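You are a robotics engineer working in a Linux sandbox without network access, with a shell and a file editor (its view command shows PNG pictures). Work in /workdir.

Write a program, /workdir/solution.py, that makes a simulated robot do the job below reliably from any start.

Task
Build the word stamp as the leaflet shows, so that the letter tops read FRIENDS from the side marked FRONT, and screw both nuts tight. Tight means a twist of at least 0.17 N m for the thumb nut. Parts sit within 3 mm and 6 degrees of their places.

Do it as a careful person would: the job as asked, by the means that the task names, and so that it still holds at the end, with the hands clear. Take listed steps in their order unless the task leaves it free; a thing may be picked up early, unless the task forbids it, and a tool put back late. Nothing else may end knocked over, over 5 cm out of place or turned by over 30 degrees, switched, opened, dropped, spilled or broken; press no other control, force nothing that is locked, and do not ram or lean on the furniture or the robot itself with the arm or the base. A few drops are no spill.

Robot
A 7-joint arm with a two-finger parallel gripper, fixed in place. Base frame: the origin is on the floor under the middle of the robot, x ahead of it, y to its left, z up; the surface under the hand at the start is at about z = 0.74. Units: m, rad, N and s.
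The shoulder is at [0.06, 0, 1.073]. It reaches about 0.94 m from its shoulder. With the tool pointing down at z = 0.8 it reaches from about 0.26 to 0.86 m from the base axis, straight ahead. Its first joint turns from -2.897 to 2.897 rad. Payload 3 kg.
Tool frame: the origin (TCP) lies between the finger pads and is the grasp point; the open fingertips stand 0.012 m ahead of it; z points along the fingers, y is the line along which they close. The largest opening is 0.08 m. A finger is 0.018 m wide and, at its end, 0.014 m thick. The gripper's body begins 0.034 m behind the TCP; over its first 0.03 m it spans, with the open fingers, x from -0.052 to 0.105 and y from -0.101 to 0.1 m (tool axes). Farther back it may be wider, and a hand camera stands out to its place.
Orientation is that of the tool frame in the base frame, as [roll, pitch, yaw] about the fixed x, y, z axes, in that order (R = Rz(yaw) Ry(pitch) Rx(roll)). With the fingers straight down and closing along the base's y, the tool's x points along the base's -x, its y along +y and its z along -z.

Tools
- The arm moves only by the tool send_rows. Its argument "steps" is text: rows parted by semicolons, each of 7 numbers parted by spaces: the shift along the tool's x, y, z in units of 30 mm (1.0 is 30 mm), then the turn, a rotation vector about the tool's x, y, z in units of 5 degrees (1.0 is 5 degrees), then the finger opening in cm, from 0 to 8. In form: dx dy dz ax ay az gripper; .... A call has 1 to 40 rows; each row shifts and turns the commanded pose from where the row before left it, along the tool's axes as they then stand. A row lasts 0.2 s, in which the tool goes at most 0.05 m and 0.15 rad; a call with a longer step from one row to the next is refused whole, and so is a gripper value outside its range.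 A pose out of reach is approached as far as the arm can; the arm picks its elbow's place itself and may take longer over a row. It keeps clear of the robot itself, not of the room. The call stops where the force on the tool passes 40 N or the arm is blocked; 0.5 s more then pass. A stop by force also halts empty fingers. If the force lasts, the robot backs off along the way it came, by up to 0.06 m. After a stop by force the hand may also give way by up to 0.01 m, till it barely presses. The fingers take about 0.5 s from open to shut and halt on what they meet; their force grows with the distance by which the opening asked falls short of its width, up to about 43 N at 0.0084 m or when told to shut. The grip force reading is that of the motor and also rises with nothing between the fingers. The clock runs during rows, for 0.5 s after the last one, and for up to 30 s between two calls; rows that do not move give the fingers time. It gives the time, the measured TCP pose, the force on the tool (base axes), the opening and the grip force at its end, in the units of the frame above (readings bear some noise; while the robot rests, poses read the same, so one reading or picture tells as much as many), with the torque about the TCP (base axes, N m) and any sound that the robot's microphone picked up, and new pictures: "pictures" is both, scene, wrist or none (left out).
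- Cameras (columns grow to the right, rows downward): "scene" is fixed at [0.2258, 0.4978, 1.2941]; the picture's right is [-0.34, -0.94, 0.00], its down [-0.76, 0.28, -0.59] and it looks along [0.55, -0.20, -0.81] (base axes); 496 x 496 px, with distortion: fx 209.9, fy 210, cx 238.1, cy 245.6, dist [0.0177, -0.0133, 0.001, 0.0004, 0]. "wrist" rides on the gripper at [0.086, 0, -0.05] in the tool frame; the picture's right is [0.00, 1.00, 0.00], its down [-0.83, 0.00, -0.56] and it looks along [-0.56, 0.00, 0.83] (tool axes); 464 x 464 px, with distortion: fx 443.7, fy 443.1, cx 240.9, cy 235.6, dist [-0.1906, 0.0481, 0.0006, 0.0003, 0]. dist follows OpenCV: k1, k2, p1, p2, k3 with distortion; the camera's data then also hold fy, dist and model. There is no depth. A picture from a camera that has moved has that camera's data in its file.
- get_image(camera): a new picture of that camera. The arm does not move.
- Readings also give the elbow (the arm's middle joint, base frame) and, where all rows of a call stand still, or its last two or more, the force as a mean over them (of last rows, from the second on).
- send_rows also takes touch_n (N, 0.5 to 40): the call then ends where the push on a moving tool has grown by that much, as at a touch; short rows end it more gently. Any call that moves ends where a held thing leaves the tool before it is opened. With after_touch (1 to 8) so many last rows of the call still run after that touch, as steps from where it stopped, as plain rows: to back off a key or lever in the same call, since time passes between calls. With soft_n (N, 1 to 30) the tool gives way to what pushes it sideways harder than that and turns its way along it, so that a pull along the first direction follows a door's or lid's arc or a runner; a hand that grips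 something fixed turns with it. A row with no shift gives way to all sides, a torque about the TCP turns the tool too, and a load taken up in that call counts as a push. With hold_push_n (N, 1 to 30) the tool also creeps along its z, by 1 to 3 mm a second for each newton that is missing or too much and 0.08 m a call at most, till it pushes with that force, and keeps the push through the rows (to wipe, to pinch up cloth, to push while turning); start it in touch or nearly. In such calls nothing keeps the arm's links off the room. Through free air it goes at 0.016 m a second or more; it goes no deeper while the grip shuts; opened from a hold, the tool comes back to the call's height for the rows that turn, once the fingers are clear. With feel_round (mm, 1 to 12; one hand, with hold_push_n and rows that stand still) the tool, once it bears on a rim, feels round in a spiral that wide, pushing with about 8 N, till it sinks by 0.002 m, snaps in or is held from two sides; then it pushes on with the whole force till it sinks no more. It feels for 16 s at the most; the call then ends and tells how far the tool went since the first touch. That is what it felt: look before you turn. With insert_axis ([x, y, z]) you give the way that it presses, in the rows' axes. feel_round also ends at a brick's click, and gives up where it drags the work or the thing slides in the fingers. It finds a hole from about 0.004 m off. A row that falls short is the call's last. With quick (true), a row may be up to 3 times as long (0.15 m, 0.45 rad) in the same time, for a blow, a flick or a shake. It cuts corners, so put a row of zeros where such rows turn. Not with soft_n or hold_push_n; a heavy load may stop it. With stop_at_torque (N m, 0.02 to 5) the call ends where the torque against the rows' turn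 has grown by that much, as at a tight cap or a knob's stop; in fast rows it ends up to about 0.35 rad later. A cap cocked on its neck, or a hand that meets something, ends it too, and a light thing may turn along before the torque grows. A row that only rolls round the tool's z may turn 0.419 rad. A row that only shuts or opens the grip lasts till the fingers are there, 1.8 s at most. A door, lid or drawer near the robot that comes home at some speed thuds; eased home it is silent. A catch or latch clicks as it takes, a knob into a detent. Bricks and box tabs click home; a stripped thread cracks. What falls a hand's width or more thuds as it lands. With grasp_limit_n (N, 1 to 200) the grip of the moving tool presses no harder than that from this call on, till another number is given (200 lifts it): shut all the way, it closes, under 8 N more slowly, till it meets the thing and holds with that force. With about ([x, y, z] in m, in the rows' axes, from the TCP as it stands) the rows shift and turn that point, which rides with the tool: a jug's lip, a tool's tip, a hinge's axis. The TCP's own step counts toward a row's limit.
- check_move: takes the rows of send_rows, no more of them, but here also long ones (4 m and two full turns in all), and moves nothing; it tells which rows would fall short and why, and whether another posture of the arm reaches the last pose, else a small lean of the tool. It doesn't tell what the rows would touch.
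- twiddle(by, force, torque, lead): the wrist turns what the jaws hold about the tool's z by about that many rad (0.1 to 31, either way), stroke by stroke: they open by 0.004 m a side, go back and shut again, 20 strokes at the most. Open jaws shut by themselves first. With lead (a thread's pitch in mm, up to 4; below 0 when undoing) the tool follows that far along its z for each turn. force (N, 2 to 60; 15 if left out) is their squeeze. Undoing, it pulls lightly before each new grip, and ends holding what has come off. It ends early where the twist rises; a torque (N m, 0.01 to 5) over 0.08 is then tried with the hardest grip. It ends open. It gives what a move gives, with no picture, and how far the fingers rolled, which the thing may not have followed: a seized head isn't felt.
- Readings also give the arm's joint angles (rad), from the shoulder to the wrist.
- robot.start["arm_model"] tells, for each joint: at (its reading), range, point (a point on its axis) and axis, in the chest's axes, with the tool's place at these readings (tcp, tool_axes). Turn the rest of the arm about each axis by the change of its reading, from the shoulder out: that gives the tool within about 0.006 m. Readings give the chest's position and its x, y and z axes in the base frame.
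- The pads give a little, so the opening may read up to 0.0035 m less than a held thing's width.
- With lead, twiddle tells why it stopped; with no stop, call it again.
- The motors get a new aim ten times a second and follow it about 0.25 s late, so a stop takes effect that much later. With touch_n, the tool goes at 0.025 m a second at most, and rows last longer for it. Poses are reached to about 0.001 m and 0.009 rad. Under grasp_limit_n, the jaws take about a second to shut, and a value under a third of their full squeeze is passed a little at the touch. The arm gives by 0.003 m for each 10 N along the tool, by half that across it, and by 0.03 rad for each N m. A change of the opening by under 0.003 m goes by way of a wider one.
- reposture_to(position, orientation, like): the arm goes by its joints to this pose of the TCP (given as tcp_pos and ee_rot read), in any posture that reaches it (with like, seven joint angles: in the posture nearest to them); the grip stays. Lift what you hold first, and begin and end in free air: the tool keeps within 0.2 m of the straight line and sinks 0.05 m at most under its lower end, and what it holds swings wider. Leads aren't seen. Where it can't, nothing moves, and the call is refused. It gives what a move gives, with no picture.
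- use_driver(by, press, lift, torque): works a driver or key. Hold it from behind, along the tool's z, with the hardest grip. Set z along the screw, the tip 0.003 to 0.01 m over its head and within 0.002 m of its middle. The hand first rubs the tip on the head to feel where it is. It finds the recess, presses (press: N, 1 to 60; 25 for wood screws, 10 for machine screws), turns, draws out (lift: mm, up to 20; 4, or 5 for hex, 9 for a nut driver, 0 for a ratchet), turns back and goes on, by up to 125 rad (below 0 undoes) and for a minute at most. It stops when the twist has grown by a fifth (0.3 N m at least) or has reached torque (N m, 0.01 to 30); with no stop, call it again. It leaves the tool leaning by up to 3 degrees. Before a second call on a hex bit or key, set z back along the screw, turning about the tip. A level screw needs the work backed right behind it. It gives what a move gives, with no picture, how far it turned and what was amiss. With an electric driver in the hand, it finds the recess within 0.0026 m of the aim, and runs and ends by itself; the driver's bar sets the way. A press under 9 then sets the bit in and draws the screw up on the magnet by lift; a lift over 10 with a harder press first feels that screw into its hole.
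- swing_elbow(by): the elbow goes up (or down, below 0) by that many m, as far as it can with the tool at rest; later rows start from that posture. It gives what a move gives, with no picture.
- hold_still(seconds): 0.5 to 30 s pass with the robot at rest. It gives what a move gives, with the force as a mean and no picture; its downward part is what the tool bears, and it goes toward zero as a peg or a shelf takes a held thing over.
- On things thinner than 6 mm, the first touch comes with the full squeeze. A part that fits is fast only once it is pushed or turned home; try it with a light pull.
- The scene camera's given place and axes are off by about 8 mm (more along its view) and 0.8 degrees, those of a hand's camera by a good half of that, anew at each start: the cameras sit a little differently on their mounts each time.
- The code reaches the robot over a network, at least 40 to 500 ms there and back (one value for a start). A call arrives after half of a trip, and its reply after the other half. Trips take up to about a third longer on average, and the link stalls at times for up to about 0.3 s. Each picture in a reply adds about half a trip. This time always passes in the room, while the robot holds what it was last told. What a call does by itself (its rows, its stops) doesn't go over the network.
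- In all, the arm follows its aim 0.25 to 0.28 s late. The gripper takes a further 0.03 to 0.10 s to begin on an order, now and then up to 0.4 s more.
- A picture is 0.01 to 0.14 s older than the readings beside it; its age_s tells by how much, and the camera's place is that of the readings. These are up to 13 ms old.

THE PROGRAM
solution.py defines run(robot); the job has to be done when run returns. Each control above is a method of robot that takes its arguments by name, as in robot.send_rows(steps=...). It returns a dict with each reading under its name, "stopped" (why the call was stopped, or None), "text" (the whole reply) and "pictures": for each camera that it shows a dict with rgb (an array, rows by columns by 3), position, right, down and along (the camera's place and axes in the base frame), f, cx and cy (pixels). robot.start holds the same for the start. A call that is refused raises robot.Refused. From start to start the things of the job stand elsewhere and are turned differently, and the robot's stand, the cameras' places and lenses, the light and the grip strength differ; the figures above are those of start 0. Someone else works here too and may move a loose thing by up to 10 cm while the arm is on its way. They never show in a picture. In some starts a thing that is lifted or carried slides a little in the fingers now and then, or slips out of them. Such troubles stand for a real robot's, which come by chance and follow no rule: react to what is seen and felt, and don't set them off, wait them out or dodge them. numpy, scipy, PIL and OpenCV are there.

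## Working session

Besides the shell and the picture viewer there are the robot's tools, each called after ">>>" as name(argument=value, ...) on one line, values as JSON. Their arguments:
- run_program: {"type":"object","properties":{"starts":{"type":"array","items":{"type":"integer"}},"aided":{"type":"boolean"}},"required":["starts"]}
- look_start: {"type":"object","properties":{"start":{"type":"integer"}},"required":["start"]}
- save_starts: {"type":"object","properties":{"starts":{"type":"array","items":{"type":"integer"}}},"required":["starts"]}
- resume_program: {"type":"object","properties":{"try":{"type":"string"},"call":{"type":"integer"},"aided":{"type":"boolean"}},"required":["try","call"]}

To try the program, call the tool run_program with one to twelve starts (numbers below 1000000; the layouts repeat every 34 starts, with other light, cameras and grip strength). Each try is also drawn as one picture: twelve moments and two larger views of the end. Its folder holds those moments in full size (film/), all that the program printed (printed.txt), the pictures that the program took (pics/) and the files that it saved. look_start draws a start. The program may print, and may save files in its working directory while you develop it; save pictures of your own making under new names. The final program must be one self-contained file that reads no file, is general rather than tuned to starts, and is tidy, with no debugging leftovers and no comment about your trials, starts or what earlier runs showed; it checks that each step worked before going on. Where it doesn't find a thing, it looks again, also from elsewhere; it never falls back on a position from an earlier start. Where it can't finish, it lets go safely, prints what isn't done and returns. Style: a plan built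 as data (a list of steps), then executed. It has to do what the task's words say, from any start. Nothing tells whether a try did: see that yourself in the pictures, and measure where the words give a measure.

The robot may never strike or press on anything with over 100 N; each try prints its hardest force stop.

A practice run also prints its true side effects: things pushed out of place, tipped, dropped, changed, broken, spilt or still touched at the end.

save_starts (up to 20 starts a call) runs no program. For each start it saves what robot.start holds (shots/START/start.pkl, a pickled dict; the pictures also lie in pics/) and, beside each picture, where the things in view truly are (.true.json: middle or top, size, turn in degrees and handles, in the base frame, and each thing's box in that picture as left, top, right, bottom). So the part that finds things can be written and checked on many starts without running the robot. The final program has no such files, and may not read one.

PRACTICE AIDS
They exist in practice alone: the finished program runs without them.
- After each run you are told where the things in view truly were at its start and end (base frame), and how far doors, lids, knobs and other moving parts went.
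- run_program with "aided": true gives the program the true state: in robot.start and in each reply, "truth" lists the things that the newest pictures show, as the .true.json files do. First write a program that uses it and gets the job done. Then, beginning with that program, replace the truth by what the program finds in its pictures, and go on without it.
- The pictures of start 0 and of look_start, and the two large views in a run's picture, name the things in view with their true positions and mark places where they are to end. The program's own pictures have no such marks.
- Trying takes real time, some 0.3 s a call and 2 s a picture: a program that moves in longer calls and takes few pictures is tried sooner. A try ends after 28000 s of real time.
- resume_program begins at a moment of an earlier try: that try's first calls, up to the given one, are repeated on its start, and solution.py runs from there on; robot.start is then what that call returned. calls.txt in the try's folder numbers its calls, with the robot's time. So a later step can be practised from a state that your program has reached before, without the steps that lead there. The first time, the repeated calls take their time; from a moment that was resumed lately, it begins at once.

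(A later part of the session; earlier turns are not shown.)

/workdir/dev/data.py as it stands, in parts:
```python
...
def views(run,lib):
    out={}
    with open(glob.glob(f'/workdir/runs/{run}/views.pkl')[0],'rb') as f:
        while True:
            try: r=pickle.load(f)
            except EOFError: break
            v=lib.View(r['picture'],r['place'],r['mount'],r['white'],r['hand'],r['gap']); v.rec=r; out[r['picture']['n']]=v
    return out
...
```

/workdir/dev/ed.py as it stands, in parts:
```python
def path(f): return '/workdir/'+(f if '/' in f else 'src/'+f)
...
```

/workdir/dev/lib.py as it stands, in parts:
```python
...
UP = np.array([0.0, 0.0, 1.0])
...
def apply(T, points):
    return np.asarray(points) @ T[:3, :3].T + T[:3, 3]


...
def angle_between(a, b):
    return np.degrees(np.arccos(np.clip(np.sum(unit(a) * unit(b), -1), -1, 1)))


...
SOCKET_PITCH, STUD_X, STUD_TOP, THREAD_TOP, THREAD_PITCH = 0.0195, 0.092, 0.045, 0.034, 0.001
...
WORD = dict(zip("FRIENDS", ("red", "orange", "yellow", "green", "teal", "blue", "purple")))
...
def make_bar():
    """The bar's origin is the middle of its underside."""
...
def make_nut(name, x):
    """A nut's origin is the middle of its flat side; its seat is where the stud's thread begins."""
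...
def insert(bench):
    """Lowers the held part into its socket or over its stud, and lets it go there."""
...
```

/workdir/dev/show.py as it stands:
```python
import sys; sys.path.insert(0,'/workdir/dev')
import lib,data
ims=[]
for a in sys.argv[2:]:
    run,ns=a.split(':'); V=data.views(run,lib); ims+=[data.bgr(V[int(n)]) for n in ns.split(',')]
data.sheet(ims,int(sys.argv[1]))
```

>>> run_program(starts=[152,154,168,175,178,180,192,194,195,196,199,201], aided=true)

```text
start 152: the program ran to its end; ended at 1780 s after 802 calls; force stops 0; side effects: none; picture: runs/017_start152/film.png
truly, at the start (base frame, m): red letter peg middle [0.607, 0.503, 0.767], turned 164.0 degrees; orange letter peg middle [0.503, 0.544, 0.767], turned -166.0 degrees; yellow letter peg middle [0.459, 0.36, 0.767], turned 161.0 degrees; green letter peg middle [0.343, 0.681, 0.758], turned -135.0 degrees; teal letter peg middle [0.534, 0.63, 0.767], turned -131.0 degrees; blue letter peg middle [0.542, 0.297, 0.767], turned -43.0 degrees; purple letter peg middle [0.241, 0.582, 0.758], turned -37.0 degrees; handle bar middle [0.828, 0.248, 0.765], turned -18.0 degrees; thumb nut middle [0.716, 0.179, 0.756], turned 135.0 degrees; thumb nut middle [0.765, 0.143, 0.756], turned 125.0 degrees; pink letter peg middle [0.375, 0.506, 0.767], turned -45.0 degrees
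truly, at the end (base frame, m): red letter peg middle [0.561, 0.39, 0.778], turned -45.0 degrees; orange letter peg middle [0.575, 0.376, 0.778], turned -45.0 degrees; yellow letter peg middle [0.588, 0.362, 0.778], turned -45.0 degrees; green letter peg middle [0.602, 0.348, 0.778], turned -45.0 degrees; teal letter peg middle [0.616, 0.334, 0.778], turned -45.0 degrees; blue letter peg middle [0.629, 0.32, 0.778], turned -45.0 degrees; purple letter peg middle [0.643, 0.307, 0.778], turned -45.0 degrees; handle bar middle [0.602, 0.348, 0.813], turned 135.0 degrees; thumb nut middle [0.538, 0.413, 0.814], turned 52.0 degrees; thumb nut middle [0.667, 0.282, 0.814], turned 142.0 degrees; letter frame middle [0.602, 0.348, 0.794], turned -45.0 degrees; word stamp board middle [0.627, 0.373, 0.757], turned -45.0 degrees; black letter peg middle [0.473, 0.605, 0.767], turned -45.0 degrees; word stamp leaflet middle [0.802, 0.57, 0.873], turned -46.0 degrees
592 set peg N in its socket: the peg N slipped out of the fingers
1780 The stamp reads FRIENDS and both nuts are tight.

start 154: the program ran to its end; ended at 4282 s after 1583 calls; force stops 0; side effects: none; picture: runs/017_start154/film.png
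truly, at the start (base frame, m): red letter peg middle [0.506, -0.254, 0.758], turned -124.0 degrees; orange letter peg middle [0.548, -0.158, 0.767], turned 1.0 degrees; yellow letter peg middle [0.466, -0.103, 0.758], turned 139.0 degrees; green letter peg middle [0.686, -0.175, 0.767], turned 115.0 degrees; teal letter peg middle [0.547, 0.178, 0.758], turned -153.0 degrees; blue letter peg middle [0.784, 0.008, 0.767], turned 108.0 degrees; purple letter peg middle [0.808, 0.192, 0.75], turned 42.0 degrees; handle bar middle [0.67, -0.553, 0.765], turned 97.0 degrees; thumb nut middle [0.595, -0.418, 0.756], turned 1.0 degrees; thumb nut middle [0.589, -0.512, 0.756], turned -155.0 degrees; letter frame middle [0.623, -0.23, 0.794], turned -90.0 degrees; word stamp board middle [0.658, -0.23, 0.757], turned -90.0 degrees
truly, at the end (base frame, m): red letter peg middle [0.484, -0.36, 0.762], turned -21.0 degrees; orange letter peg middle [0.503, -0.367, 0.762], turned -21.0 degrees; yellow letter peg middle [0.521, -0.374, 0.767], turned -21.0 degrees; green letter peg middle [0.539, -0.381, 0.767], turned -21.0 degrees; teal letter peg middle [0.557, -0.388, 0.767], turned -21.0 degrees; blue letter peg middle [0.576, -0.395, 0.767], turned -21.0 degrees; purple letter peg middle [0.594, -0.402, 0.767], turned -21.0 degrees; handle bar middle [0.539, -0.381, 0.802], turned 159.0 degrees; thumb nut middle [0.453, -0.348, 0.804], turned -38.0 degrees; word stamp board middle [0.658, -0.231, 0.757], turned -90.0 degrees; letter frame middle [0.539, -0.381, 0.779], turned -21.0 degrees; pink letter peg middle [0.573, 0.042, 0.767], turned -90.0 degrees; grey letter peg middle [0.643, 0.042, 0.767], turned -90.0 degrees; black letter peg middle [0.713, 0.042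, 0.767], turned -90.0 degrees; word stamp leaflet middle [0.929, -0.275, 0.873], turned -91.0 degrees
434 set peg N in its socket: the peg N slipped out of the fingers
1085 put the left nut on its stud: the left nut does not go into its place
1572 put the left nut on its stud: can't find the left nut
2044 put the left nut on its stud: can't find the left nut
2496 put the left nut on its stud: can't find the left nut
2935 put the left nut on its stud: can't find the left nut
3367 put the left nut on its stud: can't find the left nut
3824 put the left nut on its stud: can't find the left nut
4276 put the left nut on its stud: can't find the left nut
4282 Not done: put the left nut on its stud; put the right nut on its stud; run the nuts down; set the left nut just clear of the bar; tighten the right nut; tighten the left nut; try the right nut again

start 168: the program ran to its end; ended at 1703 s after 803 calls; force stops 0; side effects: none; picture: runs/017_start168/film.png
truly, at the start (base frame, m): red letter peg middle [0.234, 0.704, 0.758], turned 132.0 degrees; orange letter peg middle [0.529, 0.376, 0.767], turned -12.0 degrees; yellow letter peg middle [0.496, 0.748, 0.767], turned -52.0 degrees; green letter peg middle [0.663, 0.518, 0.767], turned -129.0 degrees; teal letter peg middle [0.305, 0.622, 0.767], turned -13.0 degrees; blue letter peg middle [0.709, 0.459, 0.767], turned -88.0 degrees; purple letter peg middle [0.343, 0.344, 0.758], turned -26.0 degrees; handle bar middle [0.841, 0.266, 0.765], turned -33.0 degrees; thumb nut middle [0.716, 0.25, 0.756], turned 135.0 degrees; thumb nut middle [0.762, 0.218, 0.756], turned -43.0 degrees; pink letter peg middle [0.375, 0.577, 0.767], turned -45.0 degrees; grey letter peg middle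 [0.424, 0.626, 0.767], turned -45.0 degrees; black letter peg middle [0.474, 0.676, 0.767], turned -45.0 degrees; letter frame middle [0.603, 0.419, 0.794], turned -45.0 degrees
truly, at the end (base frame, m): red letter peg middle [0.562, 0.461, 0.778], turned -45.0 degrees; orange letter peg middle [0.576, 0.447, 0.778], turned -45.0 degrees; yellow letter peg middle [0.589, 0.433, 0.778], turned -45.0 degrees; green letter peg middle [0.603, 0.42, 0.778], turned -45.0 degrees; teal letter peg middle [0.617, 0.406, 0.778], turned -45.0 degrees; blue letter peg middle [0.631, 0.392, 0.778], turned -45.0 degrees; purple letter peg middle [0.645, 0.378, 0.778], turned -45.0 degrees; handle bar middle [0.604, 0.419, 0.813], turned -45.0 degrees; thumb nut middle [0.538, 0.485, 0.814], turned -114.0 degrees; thumb nut middle [0.668, 0.355, 0.814], turned -25.0 degrees; letter frame middle [0.603, 0.42, 0.794], turned -45.0 degrees; word stamp board middle [0.628, 0.444, 0.757], turned -45.0 degrees; pink letter peg middle [0.375, 0.577, 0.767], turned -45.0 degrees; grey letter peg middle [0.424, 0.626, 0.767], turned -45.0 degrees; black letter peg middle [0.473, 0.676, 0.767], turned -45.0 degrees; word stamp leaflet middle [0.779, 0.662, 0.873], turned -42.0 degrees
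414 set peg I in its socket: the peg I is not where it was seen
928 put the left nut on its stud: the left nut is not where it was seen
948 put the left nut on its stud: the left nut slipped out of the fingers
1703 The stamp reads FRIENDS and both nuts are tight.

start 175: the program ran to its end; ended at 1867 s after 877 calls; force stops 0; side effects: none; picture: runs/017_start175/film.png
truly, at the start (base frame, m): red letter peg middle [0.589, 0.269, 0.767], turned 133.0 degrees; orange letter peg middle [0.361, 0.46, 0.767], turned 52.0 degrees; yellow letter peg middle [0.571, 0.501, 0.767], turned -180.0 degrees; green letter peg middle [0.629, 0.504, 0.767], turned -167.0 degrees; teal letter peg middle [0.369, 0.388, 0.749], turned -142.0 degrees; blue letter peg middle [0.812, 0.288, 0.767], turned -122.0 degrees; purple letter peg middle [0.357, 0.537, 0.758], turned -174.0 degrees; handle bar middle [0.909, 0.193, 0.765], turned 145.0 degrees; thumb nut middle [0.787, 0.108, 0.756], turned 135.0 degrees; thumb nut middle [0.837, 0.059, 0.756], turned 135.0 degrees; pink letter peg middle [0.445, 0.436, 0.767], turned -45.0 degrees; grey letter peg middle [0.495, 0.485, 0.767], turned -45.0 degrees; black letter peg middle [0.544, 0.535, 0.767], turned -45.0 degrees
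truly, at the end (base frame, m): red letter peg middle [0.632, 0.32, 0.778], turned -46.0 degrees; orange letter peg middle [0.646, 0.306, 0.778], turned -45.0 degrees; yellow letter peg middle [0.66, 0.292, 0.778], turned -45.0 degrees; green letter peg middle [0.674, 0.278, 0.778], turned -46.0 degrees; teal letter peg middle [0.687, 0.264, 0.778], turned -45.0 degrees; blue letter peg middle [0.701, 0.25, 0.778], turned -45.0 degrees; purple letter peg middle [0.715, 0.237, 0.778], turned -45.0 degrees; handle bar middle [0.674, 0.278, 0.813], turned 135.0 degrees; thumb nut middle [0.609, 0.344, 0.814], turned 170.0 degrees; thumb nut middle [0.738, 0.213, 0.814], turned -148.0 degrees; letter frame middle [0.674, 0.278, 0.794], turned -45.0 degrees; word stamp board middle [0.699, 0.303, 0.757], turned -45.0 degrees; pink letter peg middle [0.445, 0.436, 0.767], turned -45.0 degrees; grey letter peg middle [0.495, 0.485, 0.767], turned -45.0 degrees; black letter peg middle [0.544, 0.535, 0.767], turned -45.0 degrees; word stamp leaflet middle [0.852, 0.525, 0.873], turned -43.0 degrees
328 set peg R in its socket: the peg R slipped out of the fingers
576 set peg N in its socket: the peg N slipped out of the fingers
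1029 lay the handle bar over the studs: the handle bar slipped out of the fingers
1867 The stamp reads FRIENDS and both nuts are tight.

start 178: the program ran to its end; ended at 1650 s after 815 calls; force stops 0; side effects: none; picture: runs/017_start178/film.png
truly, at the start (base frame, m): red letter peg middle [0.716, -0.098, 0.767], turned 82.0 degrees; orange letter peg middle [0.677, -0.019, 0.767], turned 178.0 degrees; yellow letter peg middle [0.669, 0.204, 0.758], turned -31.0 degrees; green letter peg middle [0.649, 0.227, 0.758], turned 6.0 degrees; teal letter peg middle [0.742, -0.151, 0.767], turned 15.0 degrees; blue letter peg middle [0.629, 0.126, 0.767], turned 93.0 degrees; purple letter peg middle [0.557, 0.212, 0.749], turned 111.0 degrees; handle bar middle [0.736, -0.347, 0.765], turned -107.0 degrees; thumb nut middle [0.583, -0.43, 0.756], turned 90.0 degrees; thumb nut middle [0.583, -0.5, 0.756], turned 90.0 degrees; letter frame middle [0.623, -0.23, 0.794], turned -90.0 degrees; word stamp board middle [0.658, -0.23, 0.757], turned -90.0 degrees
truly, at the end (base frame, m): red letter peg middle [0.62, -0.171, 0.778], turned -90.0 degrees; orange letter peg middle [0.62, -0.19, 0.778], turned -90.0 degrees; yellow letter peg middle [0.62, -0.21, 0.778], turned -90.0 degrees; green letter peg middle [0.62, -0.229, 0.778], turned -90.0 degrees; teal letter peg middle [0.62, -0.249, 0.778], turned -90.0 degrees; blue letter peg middle [0.62, -0.268, 0.778], turned -90.0 degrees; purple letter peg middle [0.62, -0.288, 0.778], turned -90.0 degrees; handle bar middle [0.62, -0.229, 0.813], turned 90.0 degrees; thumb nut middle [0.62, -0.137, 0.814], turned -22.0 degrees; thumb nut middle [0.619, -0.321, 0.814], turned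 -99.0 degrees; letter frame middle [0.62, -0.229, 0.794], turned -90.0 degrees; word stamp board middle [0.655, -0.23, 0.757], turned -90.0 degrees; pink letter peg middle [0.57, 0.043, 0.767], turned -90.0 degrees; grey letter peg middle [0.64, 0.043, 0.767], turned -90.0 degrees; black letter peg middle [0.71, 0.043, 0.767], turned -90.0 degrees
1650 The stamp reads FRIENDS and both nuts are tight.

start 180: the program ran to its end; ended at 1726 s after 895 calls; force stops 0; side effects: none; picture: runs/017_start180/film.png
truly, at the start (base frame, m): red letter peg middle [0.469, 0.205, 0.758], turned 50.0 degrees; orange letter peg middle [0.645, 0.529, 0.767], turned -109.0 degrees; yellow letter peg middle [0.503, 0.323, 0.749], turned -19.0 degrees; green letter peg middle [0.398, 0.648, 0.758], turned -47.0 degrees; teal letter peg middle [0.716, 0.463, 0.767], turned -138.0 degrees; blue letter peg middle [0.675, 0.558, 0.767], turned -64.0 degrees; purple letter peg middle [0.566, 0.257, 0.758], turned 31.0 degrees; handle bar middle [0.827, 0.304, 0.765], turned 129.0 degrees; thumb nut middle [0.8, 0.148, 0.756], turned -50.0 degrees; thumb nut middle [0.872, 0.094, 0.756], turned 135.0 degrees; pink letter peg middle [0.481, 0.471, 0.767], turned -45.0 degrees; grey letter peg middle [0.53, 0.52, 0.767], turned -45.0 degrees
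truly, at the end (base frame, m): red letter peg middle [0.667, 0.354, 0.778], turned -45.0 degrees; orange letter peg middle [0.681, 0.34, 0.778], turned -45.0 degrees; yellow letter peg middle [0.695, 0.326, 0.778], turned -45.0 degrees; green letter peg middle [0.709, 0.312, 0.778], turned -45.0 degrees; teal letter peg middle [0.722, 0.299, 0.778], turned -45.0 degrees; blue letter peg middle [0.736, 0.285, 0.778], turned -45.0 degrees; purple letter peg middle [0.75, 0.271, 0.778], turned -45.0 degrees; handle bar middle [0.709, 0.312, 0.813], turned 135.0 degrees; thumb nut middle [0.644, 0.378, 0.814], turned -1.0 degrees; thumb nut middle [0.773, 0.247, 0.814], turned -18.0 degrees; letter frame middle [0.709, 0.313, 0.794], turned -45.0 degrees; word stamp board middle [0.733, 0.337, 0.757], turned -45.0 degrees; pink letter peg middle [0.48, 0.47, 0.767], turned -45.0 degrees; grey letter peg middle [0.53, 0.519, 0.767], turned -45.0 degrees; word stamp leaflet middle [0.919, 0.511, 0.873], turned -42.0 degrees; black letter peg middle [0.579, 0.569, 0.767], turned -45.0 degrees
854 lay the handle bar over the studs: the handle bar slipped out of the fingers
1726 The stamp reads FRIENDS and both nuts are tight.

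start 192: the program ran to its end; ended at 2263 s after 967 calls; force stops 0; side effects: none; picture: runs/017_start192/film.png
truly, at the start (base frame, m): red letter peg middle [0.455, 0.42, 0.767], turned 138.0 degrees; orange letter peg middle [0.299, 0.385, 0.758], turned -160.0 degrees; yellow letter peg middle [0.583, 0.459, 0.767], turned -6.0 degrees; green letter peg middle [0.185, 0.592, 0.758], turned -21.0 degrees; teal letter peg middle [0.483, 0.388, 0.767], turned 158.0 degrees; blue letter peg middle [0.466, 0.721, 0.767], turned -128.0 degrees; purple letter peg middle [0.271, 0.693, 0.758], turned 34.0 degrees; handle bar middle [0.641, 0.132, 0.762], turned 122.0 degrees; thumb nut middle [0.681, 0.214, 0.756], turned 135.0 degrees; thumb nut middle [0.73, 0.165, 0.756], turned 135.0 degrees; pink letter peg middle [0.339, 0.542, 0.767], turned -45.0 degrees; grey letter peg middle [0.389, 0.591, 0.767], turned -45.0 degrees; letter frame middle [0.568, 0.384, 0.794], turned -45.0 degrees; black letter peg middle [0.438, 0.641, 0.767], turned -45.0 degrees
truly, at the end (base frame, m): red letter peg middle [0.527, 0.425, 0.778], turned -45.0 degrees; orange letter peg middle [0.54, 0.411, 0.778], turned -45.0 degrees; yellow letter peg middle [0.554, 0.397, 0.778], turned -45.0 degrees; green letter peg middle [0.568, 0.383, 0.778], turned -45.0 degrees; teal letter peg middle [0.582, 0.369, 0.778], turned -45.0 degrees; blue letter peg middle [0.595, 0.356, 0.778], turned -45.0 degrees; purple letter peg middle [0.609, 0.342, 0.778], turned -45.0 degrees; handle bar middle [0.569, 0.383, 0.813], turned -45.0 degrees; thumb nut middle [0.502, 0.448, 0.814], turned 49.0 degrees; thumb nut middle [0.632, 0.318, 0.814], turned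 -29.0 degrees; letter frame middle [0.567, 0.383, 0.794], turned -45.0 degrees; word stamp board middle [0.593, 0.407, 0.757], turned -45.0 degrees; pink letter peg middle [0.34, 0.541, 0.767], turned -45.0 degrees; grey letter peg middle [0.389, 0.59, 0.767], turned -45.0 degrees; black letter peg middle [0.439, 0.639, 0.767], turned -45.0 degrees; word stamp leaflet middle [0.763, 0.603, 0.873], turned -49.0 degrees
293 set peg F in its socket: the peg F slipped out of the fingers
360 set peg F in its socket: the peg F slipped out of the fingers
1004 set peg N in its socket: the peg N slipped out of the fingers
1100 set peg N in its socket: the peg N slipped out of the fingers
2263 The stamp reads FRIENDS and both nuts are tight.

start 194: the program ran to its end; ended at 1460 s after 627 calls; force stops 0; side effects: none; picture: runs/017_start194/film.png
truly, at the start (base frame, m): red letter peg middle [0.569, -0.181, 0.767], turned 32.0 degrees; orange letter peg middle [0.74, 0.062, 0.767], turned -71.0 degrees; yellow letter peg middle [0.751, 0.264, 0.767], turned 34.0 degrees; green letter peg middle [0.728, 0.135, 0.767], turned 131.0 degrees; teal letter peg middle [0.387, 0.012, 0.758], turned 21.0 degrees; blue letter peg middle [0.53, 0.04, 0.767], turned 140.0 degrees; purple letter peg middle [0.482, 0.21, 0.758], turned -174.0 degrees; handle bar middle [0.642, -0.435, 0.765], turned -18.0 degrees; pink letter peg middle [0.573, 0.193, 0.767], turned -90.0 degrees; grey letter peg middle [0.643, 0.193, 0.767], turned -90.0 degrees; letter frame middle [0.623, -0.08, 0.794], turned -90.0 degrees
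truly, at the end (base frame, m): red letter peg middle [0.623, -0.022, 0.778], turned -90.0 degrees; orange letter peg middle [0.623, -0.041, 0.778], turned -90.0 degrees; yellow letter peg middle [0.623, -0.061, 0.778], turned -90.0 degrees; green letter peg middle [0.623, -0.08, 0.778], turned -90.0 degrees; teal letter peg middle [0.623, -0.1, 0.778], turned -91.0 degrees; blue letter peg middle [0.622, -0.119, 0.778], turned -90.0 degrees; purple letter peg middle [0.623, -0.138, 0.778], turned -90.0 degrees; handle bar middle [0.623, -0.08, 0.813], turned -90.0 degrees; thumb nut middle [0.623, 0.012, 0.814], turned -168.0 degrees; thumb nut middle [0.622, -0.172, 0.814], turned 8.0 degrees; letter frame middle [0.623, -0.08, 0.794], turned -90.0 degrees; word stamp board middle [0.658, -0.08, 0.757], turned -90.0 degrees; pink letter peg middle [0.573, 0.193, 0.767], turned -90.0 degrees; grey letter peg middle [0.643, 0.193, 0.767], turned -90.0 degrees; word stamp leaflet middle [0.903, -0.072, 0.873], turned -89.0 degrees; black letter peg middle [0.713, 0.193, 0.767], turned -90.0 degrees
760 put the right nut on its stud: the right nut is not where it was seen
1459 The stamp reads FRIENDS and both nuts are tight.

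start 195: the program ran to its end; ended at 3793 s after 1520 calls; force stops 0; side effects: none; picture: runs/017_start195/film.png
truly, at the start (base frame, m): red letter peg middle [0.729, 0.229, 0.767], turned -167.0 degrees; orange letter peg middle [0.687, -0.108, 0.767], turned -54.0 degrees; yellow letter peg middle [0.456, -0.098, 0.758], turned 97.0 degrees; green letter peg middle [0.664, 0.261, 0.758], turned -2.0 degrees; teal letter peg middle [0.767, 0.211, 0.767], turned -101.0 degrees; blue letter peg middle [0.439, -0.213, 0.758], turned -171.0 degrees; purple letter peg middle [0.529, 0.206, 0.767], turned -10.0 degrees; handle bar middle [0.649, -0.457, 0.765], turned 78.0 degrees; thumb nut middle [0.583, -0.33, 0.756], turned 90.0 degrees; thumb nut middle [0.567, -0.419, 0.756], turned 73.0 degrees; pink letter peg middle [0.573, 0.143, 0.767], turned -90.0 degrees; grey letter peg middle [0.643, 0.143, 0.767], turned -90.0 degrees; black letter peg middle [0.713, 0.143, 0.767], turned -90.0 degrees
truly, at the end (base frame, m): red letter peg middle [0.493, -0.329, 0.76], turned 6.0 degrees; orange letter peg middle [0.511, -0.327, 0.767], turned 6.0 degrees; yellow letter peg middle [0.531, -0.325, 0.768], turned 6.0 degrees; green letter peg middle [0.551, -0.323, 0.768], turned 6.0 degrees; teal letter peg middle [0.57, -0.321, 0.77], turned 6.0 degrees; blue letter peg middle [0.589, -0.319, 0.772], turned 5.0 degrees; purple letter peg middle [0.609, -0.317, 0.775], turned 6.0 degrees; handle bar middle [0.547, -0.323, 0.805], turned 6.0 degrees; thumb nut middle [0.454, -0.331, 0.797], turned 143.0 degrees; thumb nut middle [0.567, -0.419, 0.756], turned 73.0 degrees; word stamp board middle [0.658, -0.13, 0.757], turned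 -90.0 degrees; letter frame middle [0.548, -0.323, 0.783], turned 6.0 degrees; pink letter peg middle [0.573, 0.143, 0.767], turned -90.0 degrees; grey letter peg middle [0.643, 0.143, 0.767], turned -90.0 degrees; black letter peg middle [0.713, 0.143, 0.767], turned -90.0 degrees; word stamp leaflet middle [0.917, -0.115, 0.873], turned -86.0 degrees
723 put the left nut on its stud: the left nut does not go into its place
1200 put the left nut on its stud: can't find the left nut
1638 put the left nut on its stud: can't find the left nut
2076 put the left nut on its stud: can't find the left nut
2494 put the left nut on its stud: can't find the left nut
2930 put the left nut on its stud: can't find the left nut
3361 put the left nut on its stud: can't find the left nut
3786 put the left nut on its stud: can't find the left nut
3793 Not done: put the left nut on its stud; put the right nut on its stud; run the nuts down; set the left nut just clear of the bar; tighten the right nut; tighten the left nut; try the right nut again

start 196: the program ran to its end; ended at 1901 s after 784 calls; force stops 0; side effects: none; picture: runs/017_start196/film.png
truly, at the start (base frame, m): red letter peg middle [0.474, -0.269, 0.758], turned -1.0 degrees; orange letter peg middle [0.529, -0.003, 0.767], turned -54.0 degrees; yellow letter peg middle [0.684, 0.017, 0.767], turned -114.0 degrees; green letter peg middle [0.767, 0.171, 0.767], turned 156.0 degrees; teal letter peg middle [0.597, 0.235, 0.758], turned 47.0 degrees; blue letter peg middle [0.743, -0.169, 0.767], turned -118.0 degrees; purple letter peg middle [0.752, 0.115, 0.767], turned -17.0 degrees; handle bar middle [0.697, -0.457, 0.765], turned 52.0 degrees; letter frame middle [0.623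, -0.18, 0.794], turned -90.0 degrees; word stamp board middle [0.658, -0.18, 0.757], turned -90.0 degrees; pink letter peg middle [0.573, 0.093, 0.767], turned -90.0 degrees; grey letter peg middle [0.643, 0.093, 0.767], turned -90.0 degrees; black letter peg middle [0.713, 0.093, 0.767], turned -90.0 degrees
truly, at the end (base frame, m): red letter peg middle [0.625, -0.123, 0.778], turned -90.0 degrees; orange letter peg middle [0.625, -0.142, 0.778], turned -90.0 degrees; yellow letter peg middle [0.626, -0.162, 0.778], turned -90.0 degrees; green letter peg middle [0.626, -0.181, 0.778], turned -89.0 degrees; teal letter peg middle [0.626, -0.2, 0.778], turned -89.0 degrees; blue letter peg middle [0.626, -0.22, 0.778], turned -89.0 degrees; purple letter peg middle [0.626, -0.239, 0.778], turned -89.0 degrees; handle bar middle [0.626, -0.181, 0.813], turned -90.0 degrees; thumb nut middle [0.625, -0.089, 0.814], turned 6.0 degrees; thumb nut middle [0.626, -0.273, 0.814], turned 96.0 degrees; letter frame middle [0.626, -0.181, 0.794], turned -90.0 degrees; word stamp board middle [0.66, -0.181, 0.757], turned -90.0 degrees; pink letter peg middle [0.574, 0.091, 0.767], turned -90.0 degrees; grey letter peg middle [0.644, 0.092, 0.767], turned -90.0 degrees; black letter peg middle [0.714, 0.092, 0.767], turned -90.0 degrees; word stamp leaflet middle [0.916, -0.22, 0.873], turned -90.0 degrees
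963 put the left nut on its stud: the fingers did not get hold of the left nut
1070 put the right nut on its stud: the right nut is not where it was seen
1900 The stamp reads FRIENDS and both nuts are tight.

start 199: the program ran to its end; ended at 1461 s after 700 calls; force stops 0; side effects: none; picture: runs/017_start199/film.png
truly, at the start (base frame, m): red letter peg middle [0.379, 0.357, 0.758], turned 35.0 degrees; orange letter peg middle [0.586, 0.274, 0.767], turned 178.0 degrees; yellow letter peg middle [0.548, 0.514, 0.767], turned -68.0 degrees; green letter peg middle [0.443, 0.496, 0.767], turned 10.0 degrees; teal letter peg middle [0.215, 0.627, 0.758], turned 35.0 degrees; blue letter peg middle [0.573, 0.184, 0.758], turned -12.0 degrees; purple letter peg middle [0.25, 0.579, 0.767], turned 152.0 degrees; handle bar middle [0.755, 0.122, 0.765], turned -131.0 degrees; thumb nut middle [0.694, 0.23, 0.756], turned 163.0 degrees; thumb nut middle [0.733, 0.184, 0.756], turned -141.0 degrees; pink letter peg middle [0.339, 0.542, 0.767], turned -45.0 degrees
truly, at the end (base frame, m): red letter peg middle [0.527, 0.425, 0.778], turned -45.0 degrees; orange letter peg middle [0.541, 0.411, 0.778], turned -45.0 degrees; yellow letter peg middle [0.555, 0.397, 0.778], turned -45.0 degrees; green letter peg middle [0.568, 0.384, 0.778], turned -45.0 degrees; teal letter peg middle [0.582, 0.37, 0.778], turned -45.0 degrees; blue letter peg middle [0.596, 0.356, 0.778], turned -45.0 degrees; purple letter peg middle [0.61, 0.342, 0.778], turned -45.0 degrees; handle bar middle [0.569, 0.383, 0.813], turned -45.0 degrees; thumb nut middle [0.503, 0.449, 0.814], turned -62.0 degrees; thumb nut middle [0.633, 0.318, 0.814],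 turned -124.0 degrees; letter frame middle [0.568, 0.384, 0.794], turned -45.0 degrees; word stamp board middle [0.593, 0.409, 0.757], turned -45.0 degrees; pink letter peg middle [0.339, 0.542, 0.767], turned -45.0 degrees; grey letter peg middle [0.389, 0.591, 0.767], turned -45.0 degrees; black letter peg middle [0.438, 0.641, 0.767], turned -45.0 degrees; word stamp leaflet middle [0.777, 0.599, 0.873], turned -47.0 degrees
1460 The stamp reads FRIENDS and both nuts are tight.

start 201: the program ran to its end; ended at 1856 s after 787 calls; force stops 0; side effects: none; picture: runs/017_start201/film.png
truly, at the start (base frame, m): red letter peg middle [0.764, -0.034, 0.767], turned -5.0 degrees; orange letter peg middle [0.49, -0.043, 0.758], turned -158.0 degrees; yellow letter peg middle [0.556, -0.175, 0.767], turned -158.0 degrees; green letter peg middle [0.701, 0.131, 0.767], turned 12.0 degrees; teal letter peg middle [0.768, -0.083, 0.767], turned 79.0 degrees; blue letter peg middle [0.757, -0.301, 0.767], turned -95.0 degrees; purple letter peg middle [0.729, -0.066, 0.767], turned 96.0 degrees; handle bar middle [0.724, -0.44, 0.765], turned -109.0 degrees; thumb nut middle [0.583, -0.43, 0.756], turned 90.0 degrees; thumb nut middle [0.593, -0.52, 0.756], turned -59.0 degrees; pink letter peg middle [0.573, 0.043, 0.767], turned -90.0 degrees; grey letter peg middle [0.643, 0.043, 0.767], turned -90.0 degrees; black letter peg middle [0.713, 0.043, 0.767], turned -90.0 degrees; letter frame middle [0.623, -0.23, 0.794], turned -90.0 degrees; word stamp board middle [0.658, -0.23, 0.757], turned -90.0 degrees
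truly, at the end (base frame, m): red letter peg middle [0.621, -0.171, 0.778], turned -90.0 degrees; orange letter peg middle [0.621, -0.191, 0.778], turned -90.0 degrees; yellow letter peg middle [0.621, -0.211, 0.778], turned -91.0 degrees; green letter peg middle [0.621, -0.23, 0.778], turned -90.0 degrees; teal letter peg middle [0.621, -0.25, 0.778], turned -90.0 degrees; blue letter peg middle [0.621, -0.269, 0.778], turned -90.0 degrees; purple letter peg middle [0.621, -0.289, 0.778], turned -91.0 degrees; handle bar middle [0.622, -0.23, 0.813], turned 90.0 degrees; thumb nut middle [0.622, -0.138, 0.814], turned 7.0 degrees; thumb nut middle [0.621, -0.322, 0.814], turned 47.0 degrees; letter frame middle [0.621, -0.23, 0.794], turned -90.0 degrees; word stamp board middle [0.656, -0.23, 0.757], turned -90.0 degrees; pink letter peg middle [0.571, 0.043, 0.767], turned -90.0 degrees; grey letter peg middle [0.641, 0.043, 0.767], turned -90.0 degrees; black letter peg middle [0.711, 0.043, 0.767], turned -90.0 degrees; word stamp leaflet middle [0.926, -0.242, 0.873], turned -87.0 degrees
546 set peg N in its socket: the peg N is not where it was seen
965 put the right nut on its stud: the right nut slipped out of the fingers
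1040 put the right nut on its stud: the right nut is not where it was seen
1855 The stamp reads FRIENDS and both nuts are tight.
```

```bash
cd /workdir/runs; awk '$1+0>=1040 && $1+0<=1105' 017_start154/log.txt | sed -e 's/  */ /g' | cut -c1-230 | head -50
```

```text
 1041.8 STOP send stopped in row 7: the force on the tool changed by as much as was asked; the commanded pos at[-91.6 -0.3 57.9 h-90.0 t179.8] F[-0.6, -0.3, 0.4] gap21.0
 1041.8 < nudge (0 0 -0.0175) 0.0020 touch_n=3 = stopped in row 7: the force on the tool changed by as much as was asked; the commanded pos at[-91.6 -0.3 57.9 h-90.0 t179.8] F[-0.6, -0.3, 0.4] gap21.0 
 1059.0 < feel 0.0040 = None at[-91.7 -3.1 55.7 h-87.8 t179.7] F[0.9, -0.4, 5.7] gap19.6 
 1060.1 < nudge (0 0 0.0150) = None at[-92.1 -3.6 67.3 h-87.7 t179.8] F[-0.1, 0.4, -1.9] gap19.7 
 1066.1 < settle [-92.0 -0.2 68.0 h-90.0 t180.0] = None at[-92.3 0.2 68.1 h-90.0 t179.9] F[0.0, -0.1, -2.8] gap19.7 
 1067.0 look v124 held c[-92.2, 0.5, 60.6] T<-93.3 2.7 53.3 y22 t3> [-92.2 0.5 68.1 h-30.0 t0.1]
 1067.0 MOVED red letter peg T<-59.3 -0.1 -0.7 y-1 t0> T<-62.3 1.9 9.3 y-1 t3>
 1067.0 MOVED orange letter peg T<-40.3 0.0 -0.7 y0 t0> T<-43.3 2.0 8.3 y-1 t3>
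 1067.0 MOVED yellow letter peg T<-20.3 0.1 -0.7 y0 t0> T<-24.3 1.1 7.3 y-1 t3>
 1067.0 MOVED green letter peg T<-0.3 1.3 -0.7 y0 t0> T<-4.3 1.2 6.3 y-1 t3>
 1067.0 MOVED teal letter peg T<18.7 0.4 -0.7 y0 t0> T<14.7 1.4 5.3 y0 t3>
 1067.0 MOVED blue letter peg T<37.7 0.5 -0.7 y0 t0> T<34.7 1.5 4.3 y-1 t3>
 1067.0 MOVED purple letter peg T<57.7 0.6 -0.7 y0 t0> T<53.7 1.6 3.3 y0 t3>
 1067.0 MOVED handle bar T<-0.3 0.3 34.3 y-180 t0> T<-1.3 2.3 40.3 y179 t3>
 1067.0 MOVED letter frame T<-0.3 0.3 15.3 y0 t0> T<-3.3 2.2 22.3 y0 t3>
 1067.0 < fit_board v124 0.0020 = ([0.3 0.4 -0.1 h0.0 t0.0] 0.7306) T<-3.3 2.2 22.3 y0 t3> 
 1073.4 < settle [-92.0 -0.2 68.0 h-90.0 t180.0] = None at[-92.2 -0.6 68.1 h-89.7 t179.8] F[-0.8, 0.3, -1.7] gap19.7 
 1074.8 STOP send stopped in row 4: the force on the tool changed by as much as was asked; the commanded pos at[-92.2 -0.0 65.3 h-89.7 t179.8] F[-0.7, -0.1, 0.2] gap19.7
 1074.8 < nudge (0 0 -0.0175) 0.0020 touch_n=3 = stopped in row 4: the force on the tool changed by as much as was asked; the commanded pos at[-92.2 -0.0 65.3 h-89.7 t179.8] F[-0.7, -0.1, 0.2] gap19.7 
 1083.7 STOP send stopped in row 10: it sank and bears again, or is held from two sides; the commanded pose at[-91.1 0.5 55.9 h-90.2 t179.6] F[-0.2, -0.5, -0.5] gap19.6
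 1083.7 < feel 0.0040 = None at[-91.1 0.5 55.9 h-90.2 t179.6] F[-0.2, -0.5, -0.5] gap19.6 
 1084.8 < nudge (0 0 0.0150) = None at[-90.7 0.2 70.6 h-90.2 t179.9] F[1.2, -1.0, -2.3] gap19.7 
 1084.8 ! insert Trouble('the left nut does not go into its place')
 1084.8 PRINT put the left nut on its stud: the left nut does not go into its place
 1084.8 > put_down 
 1084.8 < spot_for left nut = [120.0 -170.0 -39.0 h0.0 t0.0] 
 1091.5 STOP send stopped in row 6: the force on the tool changed by as much as was asked; the commanded pos at[119.9 -170.5 39.9 h-59.9 t179.8] F[0.8, -0.1, -1.1] gap19.6
 1091.5 > let_go 0.0356 
 1093.0 < grip 0.0356 = None at[120.0 -170.2 40.3 h-59.9 t179.8] F[-0.3, 0.3, 0.2] gap35.8 
 1096.1 < grip 0.0800 = None at[119.9 -170.0 85.3 h-59.9 t179.8] F[-0.2, 0.2, 0.0] gap79.6 
 1099.6 MOVED red letter peg T<-62.6 1.5 9.3 y-1 t3> T<130.1 -137.5 -16.7 y69 t0>
 1099.6 MOVED orange letter peg T<-43.6 1.6 8.3 y-1 t3> T<137.0 -118.4 -16.7 y69 t0>
 1099.6 MOVED yellow letter peg T<-24.6 0.7 7.3 y-1 t3> T<143.9 -100.4 -11.7 y69 t0>
 1099.6 MOVED green letter peg T<-4.6 0.8 6.3 y-1 t3> T<150.8 -82.4 -11.7 y69 t0>
 1099.6 MOVED teal letter peg T<14.4 0.9 5.3 y0 t3> T<157.7 -64.3 -11.7 y69 t0>
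 1099.6 MOVED blue letter peg T<34.4 1.0 4.3 y-1 t3> T<164.6 -45.3 -11.7 y69 t0>
 1099.6 MOVED purple letter peg T<53.4 1.1 3.3 y0 t3> T<171.5 -27.2 -11.7 y69 t0>
 1099.6 MOVED handle bar T<-1.6 1.8 40.3 y179 t3> T<150.8 -82.4 23.3 y-111 t0>
 1099.6 MOVED letter frame T<-3.6 1.8 22.3 y0 t3> T<150.8 -82.4 0.3 y69 t0>
 1104.8 < shows left nut [119.0 -169.1 32.4 h-121.9 t1.1] 0.8345 = True agree0.81 readNone c[119.1, -169.0, 24.9] T<118.3 -168.5 25.3 y52 t0> 
 1104.8 < recognise (v125 v126) left nut [120.0 -170.0 -24.0 h0.0 t0.0] = ([119.1 -169.1 32.4 h-121.9 t0.0] 0.8345) c[119.1, -169.1, 24.9] T<118.3 -168.5 25.3 y52 t0> 
```

```bash
cd /workdir/runs; awk '$1+0>=680 && $1+0<=740' 017_start195/log.txt | sed -e 's/  */ /g' | cut -c1-230 | head -50
```

```text
 683.6 look v92 held c[-91.4, -0.1, 92.5] T<-92.6 1.6 85.5 y-127 t1> [-91.4 -0.1 100.0 h104.9 t0.2]
 683.6 < fit_board v92 0.0120 = ([0.4 -0.2 -0.1 h-0.1 t0.0] 0.8111) T<-0.6 0.5 15.5 y-0 t0> 
 691.2 < settle [-92.0 -0.3 68.5 h-90.0 t180.0] = None at[-91.8 0.5 68.1 h-90.0 t179.5] F[-0.1, -0.6, -0.6] gap20.5 
 692.0 look v93 held c[-92.2, 0.8, 60.5] T<-93.0 2.7 53.5 y-127 t1> [-92.2 0.8 68.0 h105.0 t0.5]
 692.0 < fit_board v93 0.0020 = ([-0.2 0.1 0.1 h0.0 t0.0] 0.7969) T<-1.0 0.7 15.5 y-0 t0> 
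 697.8 < settle [-92.0 -0.3 68.5 h-90.0 t180.0] = None at[-92.0 0.0 68.6 h-90.0 t179.5] F[0.1, -0.2, 1.1] gap20.5 
 699.9 STOP send stopped in row 7: the force on the tool changed by as much as was asked; the commanded pos at[-91.7 -0.7 57.0 h-90.1 t179.5] F[0.1, -0.3, -0.2] gap20.4
 699.9 < nudge (0 0 -0.0175) 0.0020 touch_n=3 = stopped in row 7: the force on the tool changed by as much as was asked; the commanded pos at[-91.7 -0.7 57.0 h-90.1 t179.5] F[0.1, -0.3, -0.2] gap20.4 
 707.0 STOP send stopped in row 10: it sank and bears again, or is held from two sides; the commanded pose at[-92.8 -2.8 57.0 h-92.4 t179.9] F[0.2, -1.1, 0.1] gap19.9
 707.0 < feel 0.0040 = None at[-92.8 -2.8 57.0 h-92.4 t179.9] F[0.2, -1.1, 0.1] gap19.9 
 708.0 < nudge (0 0 0.0150) = None at[-94.1 -2.4 70.0 h-92.4 t179.8] F[-1.0, 0.1, -2.7] gap19.5 
 712.9 < settle [-92.0 -0.3 68.5 h-90.0 t180.0] = None at[-91.8 -0.1 69.0 h-90.1 t179.9] F[-1.3, -0.9, -0.1] gap19.5 
 713.7 look v94 held c[-92.0, 0.2, 60.5] T<-92.8 1.7 54.5 y-116 t9> [-92.0 0.2 68.0 h104.9 t0.1]
 713.7 MOVED red letter peg T<-58.8 0.7 -0.5 y-0 t0> T<-58.8 -0.3 12.5 y8 t9>
 713.7 MOVED orange letter peg T<-38.8 0.6 -0.5 y-0 t0> T<-38.8 1.6 12.5 y8 t9>
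 713.7 MOVED yellow letter peg T<-19.8 0.6 -0.5 y-0 t0> T<-19.8 4.6 12.5 y8 t9>
 713.7 MOVED green letter peg T<0.2 0.6 -0.5 y-0 t0> T<-0.8 6.6 12.5 y8 t9>
 713.7 MOVED teal letter peg T<19.2 0.6 -0.5 y-0 t0> T<19.2 9.6 11.5 y7 t9>
 713.7 MOVED blue letter peg T<38.2 0.6 -0.5 y-0 t0> T<38.2 12.6 11.5 y7 t9>
 713.7 MOVED purple letter peg T<58.2 0.6 -0.5 y-0 t0> T<57.2 14.6 11.5 y7 t9>
 713.7 MOVED handle bar T<0.2 1.6 34.5 y-0 t0> T<-0.8 13.6 46.5 y8 t9>
 713.7 MOVED letter frame T<-0.8 0.6 15.5 y-0 t0> T<-0.8 9.6 27.5 y8 t9>
 713.7 < fit_board v94 0.0020 = ([-0.2 0.2 -0.0 h0.2 t0.0] 0.6735) T<-0.8 9.6 27.5 y8 t9> 
 715.5 < settle [-92.0 -0.3 68.5 h-90.0 t180.0] = None at[-92.0 -0.2 68.2 h-90.0 t179.8] F[-0.9, -0.2, 0.2] gap19.5 
 716.7 STOP send stopped in row 3: the force on the tool changed by as much as was asked; the commanded pos at[-92.4 0.5 67.7 h-90.0 t179.7] F[-1.0, 0.5, -0.3] gap19.5
 716.7 < nudge (0 0 -0.0175) 0.0020 touch_n=3 = stopped in row 3: the force on the tool changed by as much as was asked; the commanded pos at[-92.4 0.5 67.7 h-90.0 t179.7] F[-1.0, 0.5, -0.3] gap19.5 
 721.9 STOP send stopped in row 10: it sank and bears again, or is held from two sides; the commanded pose at[-94.2 -2.8 62.1 h-88.5 t178.2] F[-0.9, -0.7, 1.5] gap19.9
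 721.9 < feel 0.0040 = None at[-94.2 -2.8 62.1 h-88.5 t178.2] F[-0.9, -0.7, 1.5] gap19.9 
 722.9 < nudge (0 0 0.0150) = None at[-94.0 -3.2 75.3 h-88.4 t178.5] F[0.5, -0.7, -1.1] gap19.6 
 722.9 ! insert Trouble('the left nut does not go into its place')
 722.9 PRINT put the left nut on its stud: the left nut does not go into its place
 722.9 > put_down 
 722.9 < spot_for left nut = [200.0 -170.0 -39.0 h90.0 t0.0] 
 733.0 STOP send stopped in row 7: the force on the tool changed by as much as was asked; the commanded pos at[200.4 -171.2 34.1 h-104.9 t179.9] F[-0.8, -0.4, 1.2] gap19.5
 733.0 > let_go 0.0356 
 734.4 < grip 0.0356 = None at[200.6 -170.3 33.9 h-104.9 t179.9] F[0.5, 0.3, -0.2] gap34.8 
 737.5 < grip 0.0800 = None at[199.3 -168.7 79.7 h-104.9 t180.0] F[0.1, 0.3, 0.6] gap79.9 
```

```bash
cd /workdir/dev; cat > t_slide.py <<'E'
import sys,glob; sys.path.insert(0,'/workdir/dev')
import lib,data,numpy as np
from lib import *
parts={p.name:p for p in [*map(make_peg,WORD),make_bar(),make_nut('left nut',-STUD_X),make_nut('right nut',STUD_X)]}
tot=0
for run in sys.argv[1:]:
    V=data.views(run,lib); base=None; shown=False
    for n,v in V.items():
        r=v.rec
        if not r['held'] or not r['truth']: continue
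        part=parts[r['held']]; key='handle bar' if part.long else part.pieces[0].paint+' letter peg' if part.letter else 'thumb nut'
        tool=inv(r['place'])@r['hand']; T=tool@inv(r['hold']); c=apply(T,(0,0,-0.0184) if part.letter else (0,0,0.016) if part.long else (0,0,-0.0075))
        ts=[(norm(apply(inv(r['place']),t['centre'])-c),t) for t in r['truth'] if t['name']==key]
        if not ts: continue
        t=min(ts,key=lambda x:x[0])[1]; d=(apply(inv(r['place']),t['centre'])-c)@tool[:3,:3]*1e3
        if r['why']=='pick_up': base=d; shown=False; tot+=1; continue
        if base is None or shown: continue
        if norm(d-base)>2.5 or abs(t['tilt']-angle_between(T[:3,2],UP))>4:
            print(run,n,r['held'],r['why'],'slide',np.round(d-base,1),'tilt',t['tilt'],'gap',round(r['gap']*1e3,1)); shown=True
print(tot,'lifts')
E
python3 t_slide.py $(cd ../runs; ls -d 013_* 014_* 016_* 017_*) 2>&1 | tail -60
```

```text
014_start149 80 peg I insert slide [-1.9  1.8  0.3] tilt 0 gap 23.1
014_start149 129 handle bar insert slide [-1.6  2.1 -0.7] tilt 0 gap 19.6
014_start150 42 peg F insert slide [ 2.4 -0.9  0.4] tilt 0 gap 23.2
014_start150 63 peg E insert slide [ 2.8 -0.3  0.1] tilt 0 gap 23.4
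014_start152 158 right nut insert slide [-2.3  1.5  1.6] tilt 4 gap 20.1
014_start154 82 peg I insert slide [-1.5 -1.7  1.1] tilt 0 gap 23.4
014_start154 88 peg E insert slide [-2.1 -1.1  2.8] tilt 0 gap 23.7
014_start155 52 peg I insert slide [-3.1 -0.4  0.1] tilt 0 gap 23.5
014_start155 70 peg D insert slide [ 1.1  2.4 -0.8] tilt 0 gap 23.7
014_start156 61 peg R insert slide [1.5 2.  0.7] tilt 0 gap 23.5
014_start156 73 peg E insert slide [-2.8 -0.4  0.7] tilt 1 gap 23.6
014_start156 89 peg N insert slide [ 2.5 -0.3  0.3] tilt 0 gap 23.6
014_start157 85 peg R insert slide [-1.  -0.5  2.9] tilt 1 gap 23.1
014_start157 103 peg N insert slide [0.6 1.2 2.1] tilt 1 gap 23.1
014_start157 109 peg D insert slide [0.4 1.2 4.6] tilt 0 gap 23.2
014_start159 43 peg F insert slide [1.9 1.8 0.6] tilt 0 gap 23.4
014_start159 51 peg R insert slide [2.8 0.4 0.3] tilt 0 gap 23.3
014_start159 81 peg E insert slide [ 3.   2.  -0.2] tilt 0 gap 23.3
014_start159 94 peg D insert slide [2.1 1.4 0.8] tilt 0 gap 23.1
016_start161 43 peg E insert slide [-2.3  0.7  3.3] tilt 0 gap 23.1
016_start161 55 handle bar insert slide [-3.2 -0.7  0.1] tilt 0 gap 19.9
016_start162 64 peg E insert slide [2.5 1.  0. ] tilt 0 gap 23.4
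016_start163 60 peg F insert slide [ 0.7  2.5 -0. ] tilt 0 gap 23.1
016_start163 78 handle bar insert slide [2.1 1.6 0.3] tilt 0 gap 19.6
016_start165 47 peg E insert slide [1.2 0.4 2.4] tilt 0 gap 23.6
016_start167 60 peg E insert slide [2.5 0.5 0.7] tilt 0 gap 23.3
016_start167 64 peg S insert slide [1.9 2.5 0.7] tilt 0 gap 23.4
016_start169 37 peg F insert slide [-0.4 -0.   4. ] tilt 1 gap 23.0
016_start170 55 handle bar insert slide [ 1.7  2.8 -0.4] tilt 0 gap 19.8
017_start152 68 peg I insert slide [-1.2  0.4  2.3] tilt 1 gap 23.4
017_start154 37 peg F insert slide [ 0.2 -1.   5.9] tilt 2 gap 23.3
017_start154 56 peg E insert slide [-1.2  0.3  3.1] tilt 1 gap 23.4
017_start154 122 left nut insert slide [1.3 1.2 9.7] tilt 0 gap 21.0
017_start168 37 peg F insert slide [-1.4 -2.5  0.3] tilt 0 gap 23.0
017_start168 122 left nut insert slide [-1.9  1.7  0.6] tilt 0 gap 21.2
017_start168 130 right nut insert slide [-2.1 -0.1  3.2] tilt 0 gap 20.0
017_start175 41 peg F insert slide [-0.7  3.2 -0.1] tilt 0 gap 23.2
017_start175 63 peg I insert slide [-2.7  1.5  0.7] tilt 0 gap 23.3
017_start175 69 peg E insert slide [-0.9  0.8  3. ] tilt 0 gap 23.3
017_start175 99 peg D insert slide [-0.7  2.6  0.3] tilt 0 gap 23.1
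017_start175 105 peg S insert slide [-2.2  1.7  0.8] tilt 0 gap 23.3
017_start175 144 right nut insert slide [2.  1.4 0.6] tilt 0 gap 20.3
017_start180 65 peg E insert slide [0.6 0.9 2.6] tilt 1 gap 23.3
017_start180 71 peg N insert slide [-0.6  1.4  2.9] tilt 1 gap 23.0
017_start180 115 handle bar insert slide [0.  2.5 0.1] tilt 0 gap 19.9
017_start180 132 right nut insert slide [2.2 0.8 0.9] tilt 0 gap 19.7
017_start192 69 peg F insert slide [-0.7  0.9  4.3] tilt 1 gap 23.4
017_start192 88 peg R insert slide [ 2.3  1.7 -0.6] tilt 0 gap 23.4
017_start192 101 peg E insert slide [ 0.1 -0.3  2.7] tilt 1 gap 23.3
017_start192 141 peg D insert slide [2.5 0.  0.5] tilt 0 gap 23.8
017_start194 115 right nut insert slide [ 0.   0.5 -0.1] tilt 5 gap 21.0
017_start195 50 peg I insert slide [-1.4 -2.5  0.4] tilt 0 gap 23.3
017_start195 67 peg D insert slide [ 0.6 -2.4  0.7] tilt 0 gap 23.3
017_start195 86 handle bar insert slide [-1.2 -2.6 -0. ] tilt 0 gap 19.7
017_start195 92 left nut insert slide [-1.7  0.   7.6] tilt 1 gap 20.5
017_start196 94 handle bar insert slide [ 2.1  2.3 -0.8] tilt 1 gap 19.7
017_start196 102 left nut insert slide [2.4 1.2 1.3] tilt 0 gap 20.0
017_start201 40 peg F insert slide [ 1.5 -0.4 11.5] tilt 0 gap 23.2
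017_start201 53 peg I insert slide [-0.9  0.9  2.3] tilt 0 gap 23.4
781 lifts
```

```bash
cd /workdir/dev; python3 t_slide.py $(cd ../runs; ls -d 013_* 014_* 016_* 017_*) 2>&1 | tr -d '[]' | awk '{for(i=1;i<=NF;i++) if($i=="slide" && ($(i+3)>3.4 || $(i+5)>3)) print}'; python3 show.py 3 017_start154:121,122,123 017_start201:39,40,41
```

```text
013_start113 118 left nut insert slide -0.6 -1.5  0.2 tilt 7 gap 19.9
013_start130 143 right nut insert slide -0.   0.9  0.8 tilt 180 gap 21.0
014_start152 158 right nut insert slide -2.3  1.5  1.6 tilt 4 gap 20.1
014_start157 109 peg D insert slide 0.4 1.2 4.6 tilt 0 gap 23.2
016_start169 37 peg F insert slide -0.4 -0.   4.  tilt 1 gap 23.0
017_start154 37 peg F insert slide  0.2 -1.   5.9 tilt 2 gap 23.3
017_start154 122 left nut insert slide 1.3 1.2 9.7 tilt 0 gap 21.0
017_start192 69 peg F insert slide -0.7  0.9  4.3 tilt 1 gap 23.4
017_start194 115 right nut insert slide  0.   0.5 -0.1 tilt 5 gap 21.0
017_start195 92 left nut insert slide -1.7  0.   7.6 tilt 1 gap 20.5
017_start201 40 peg F insert slide  1.5 -0.4 11.5 tilt 0 gap 23.2
```

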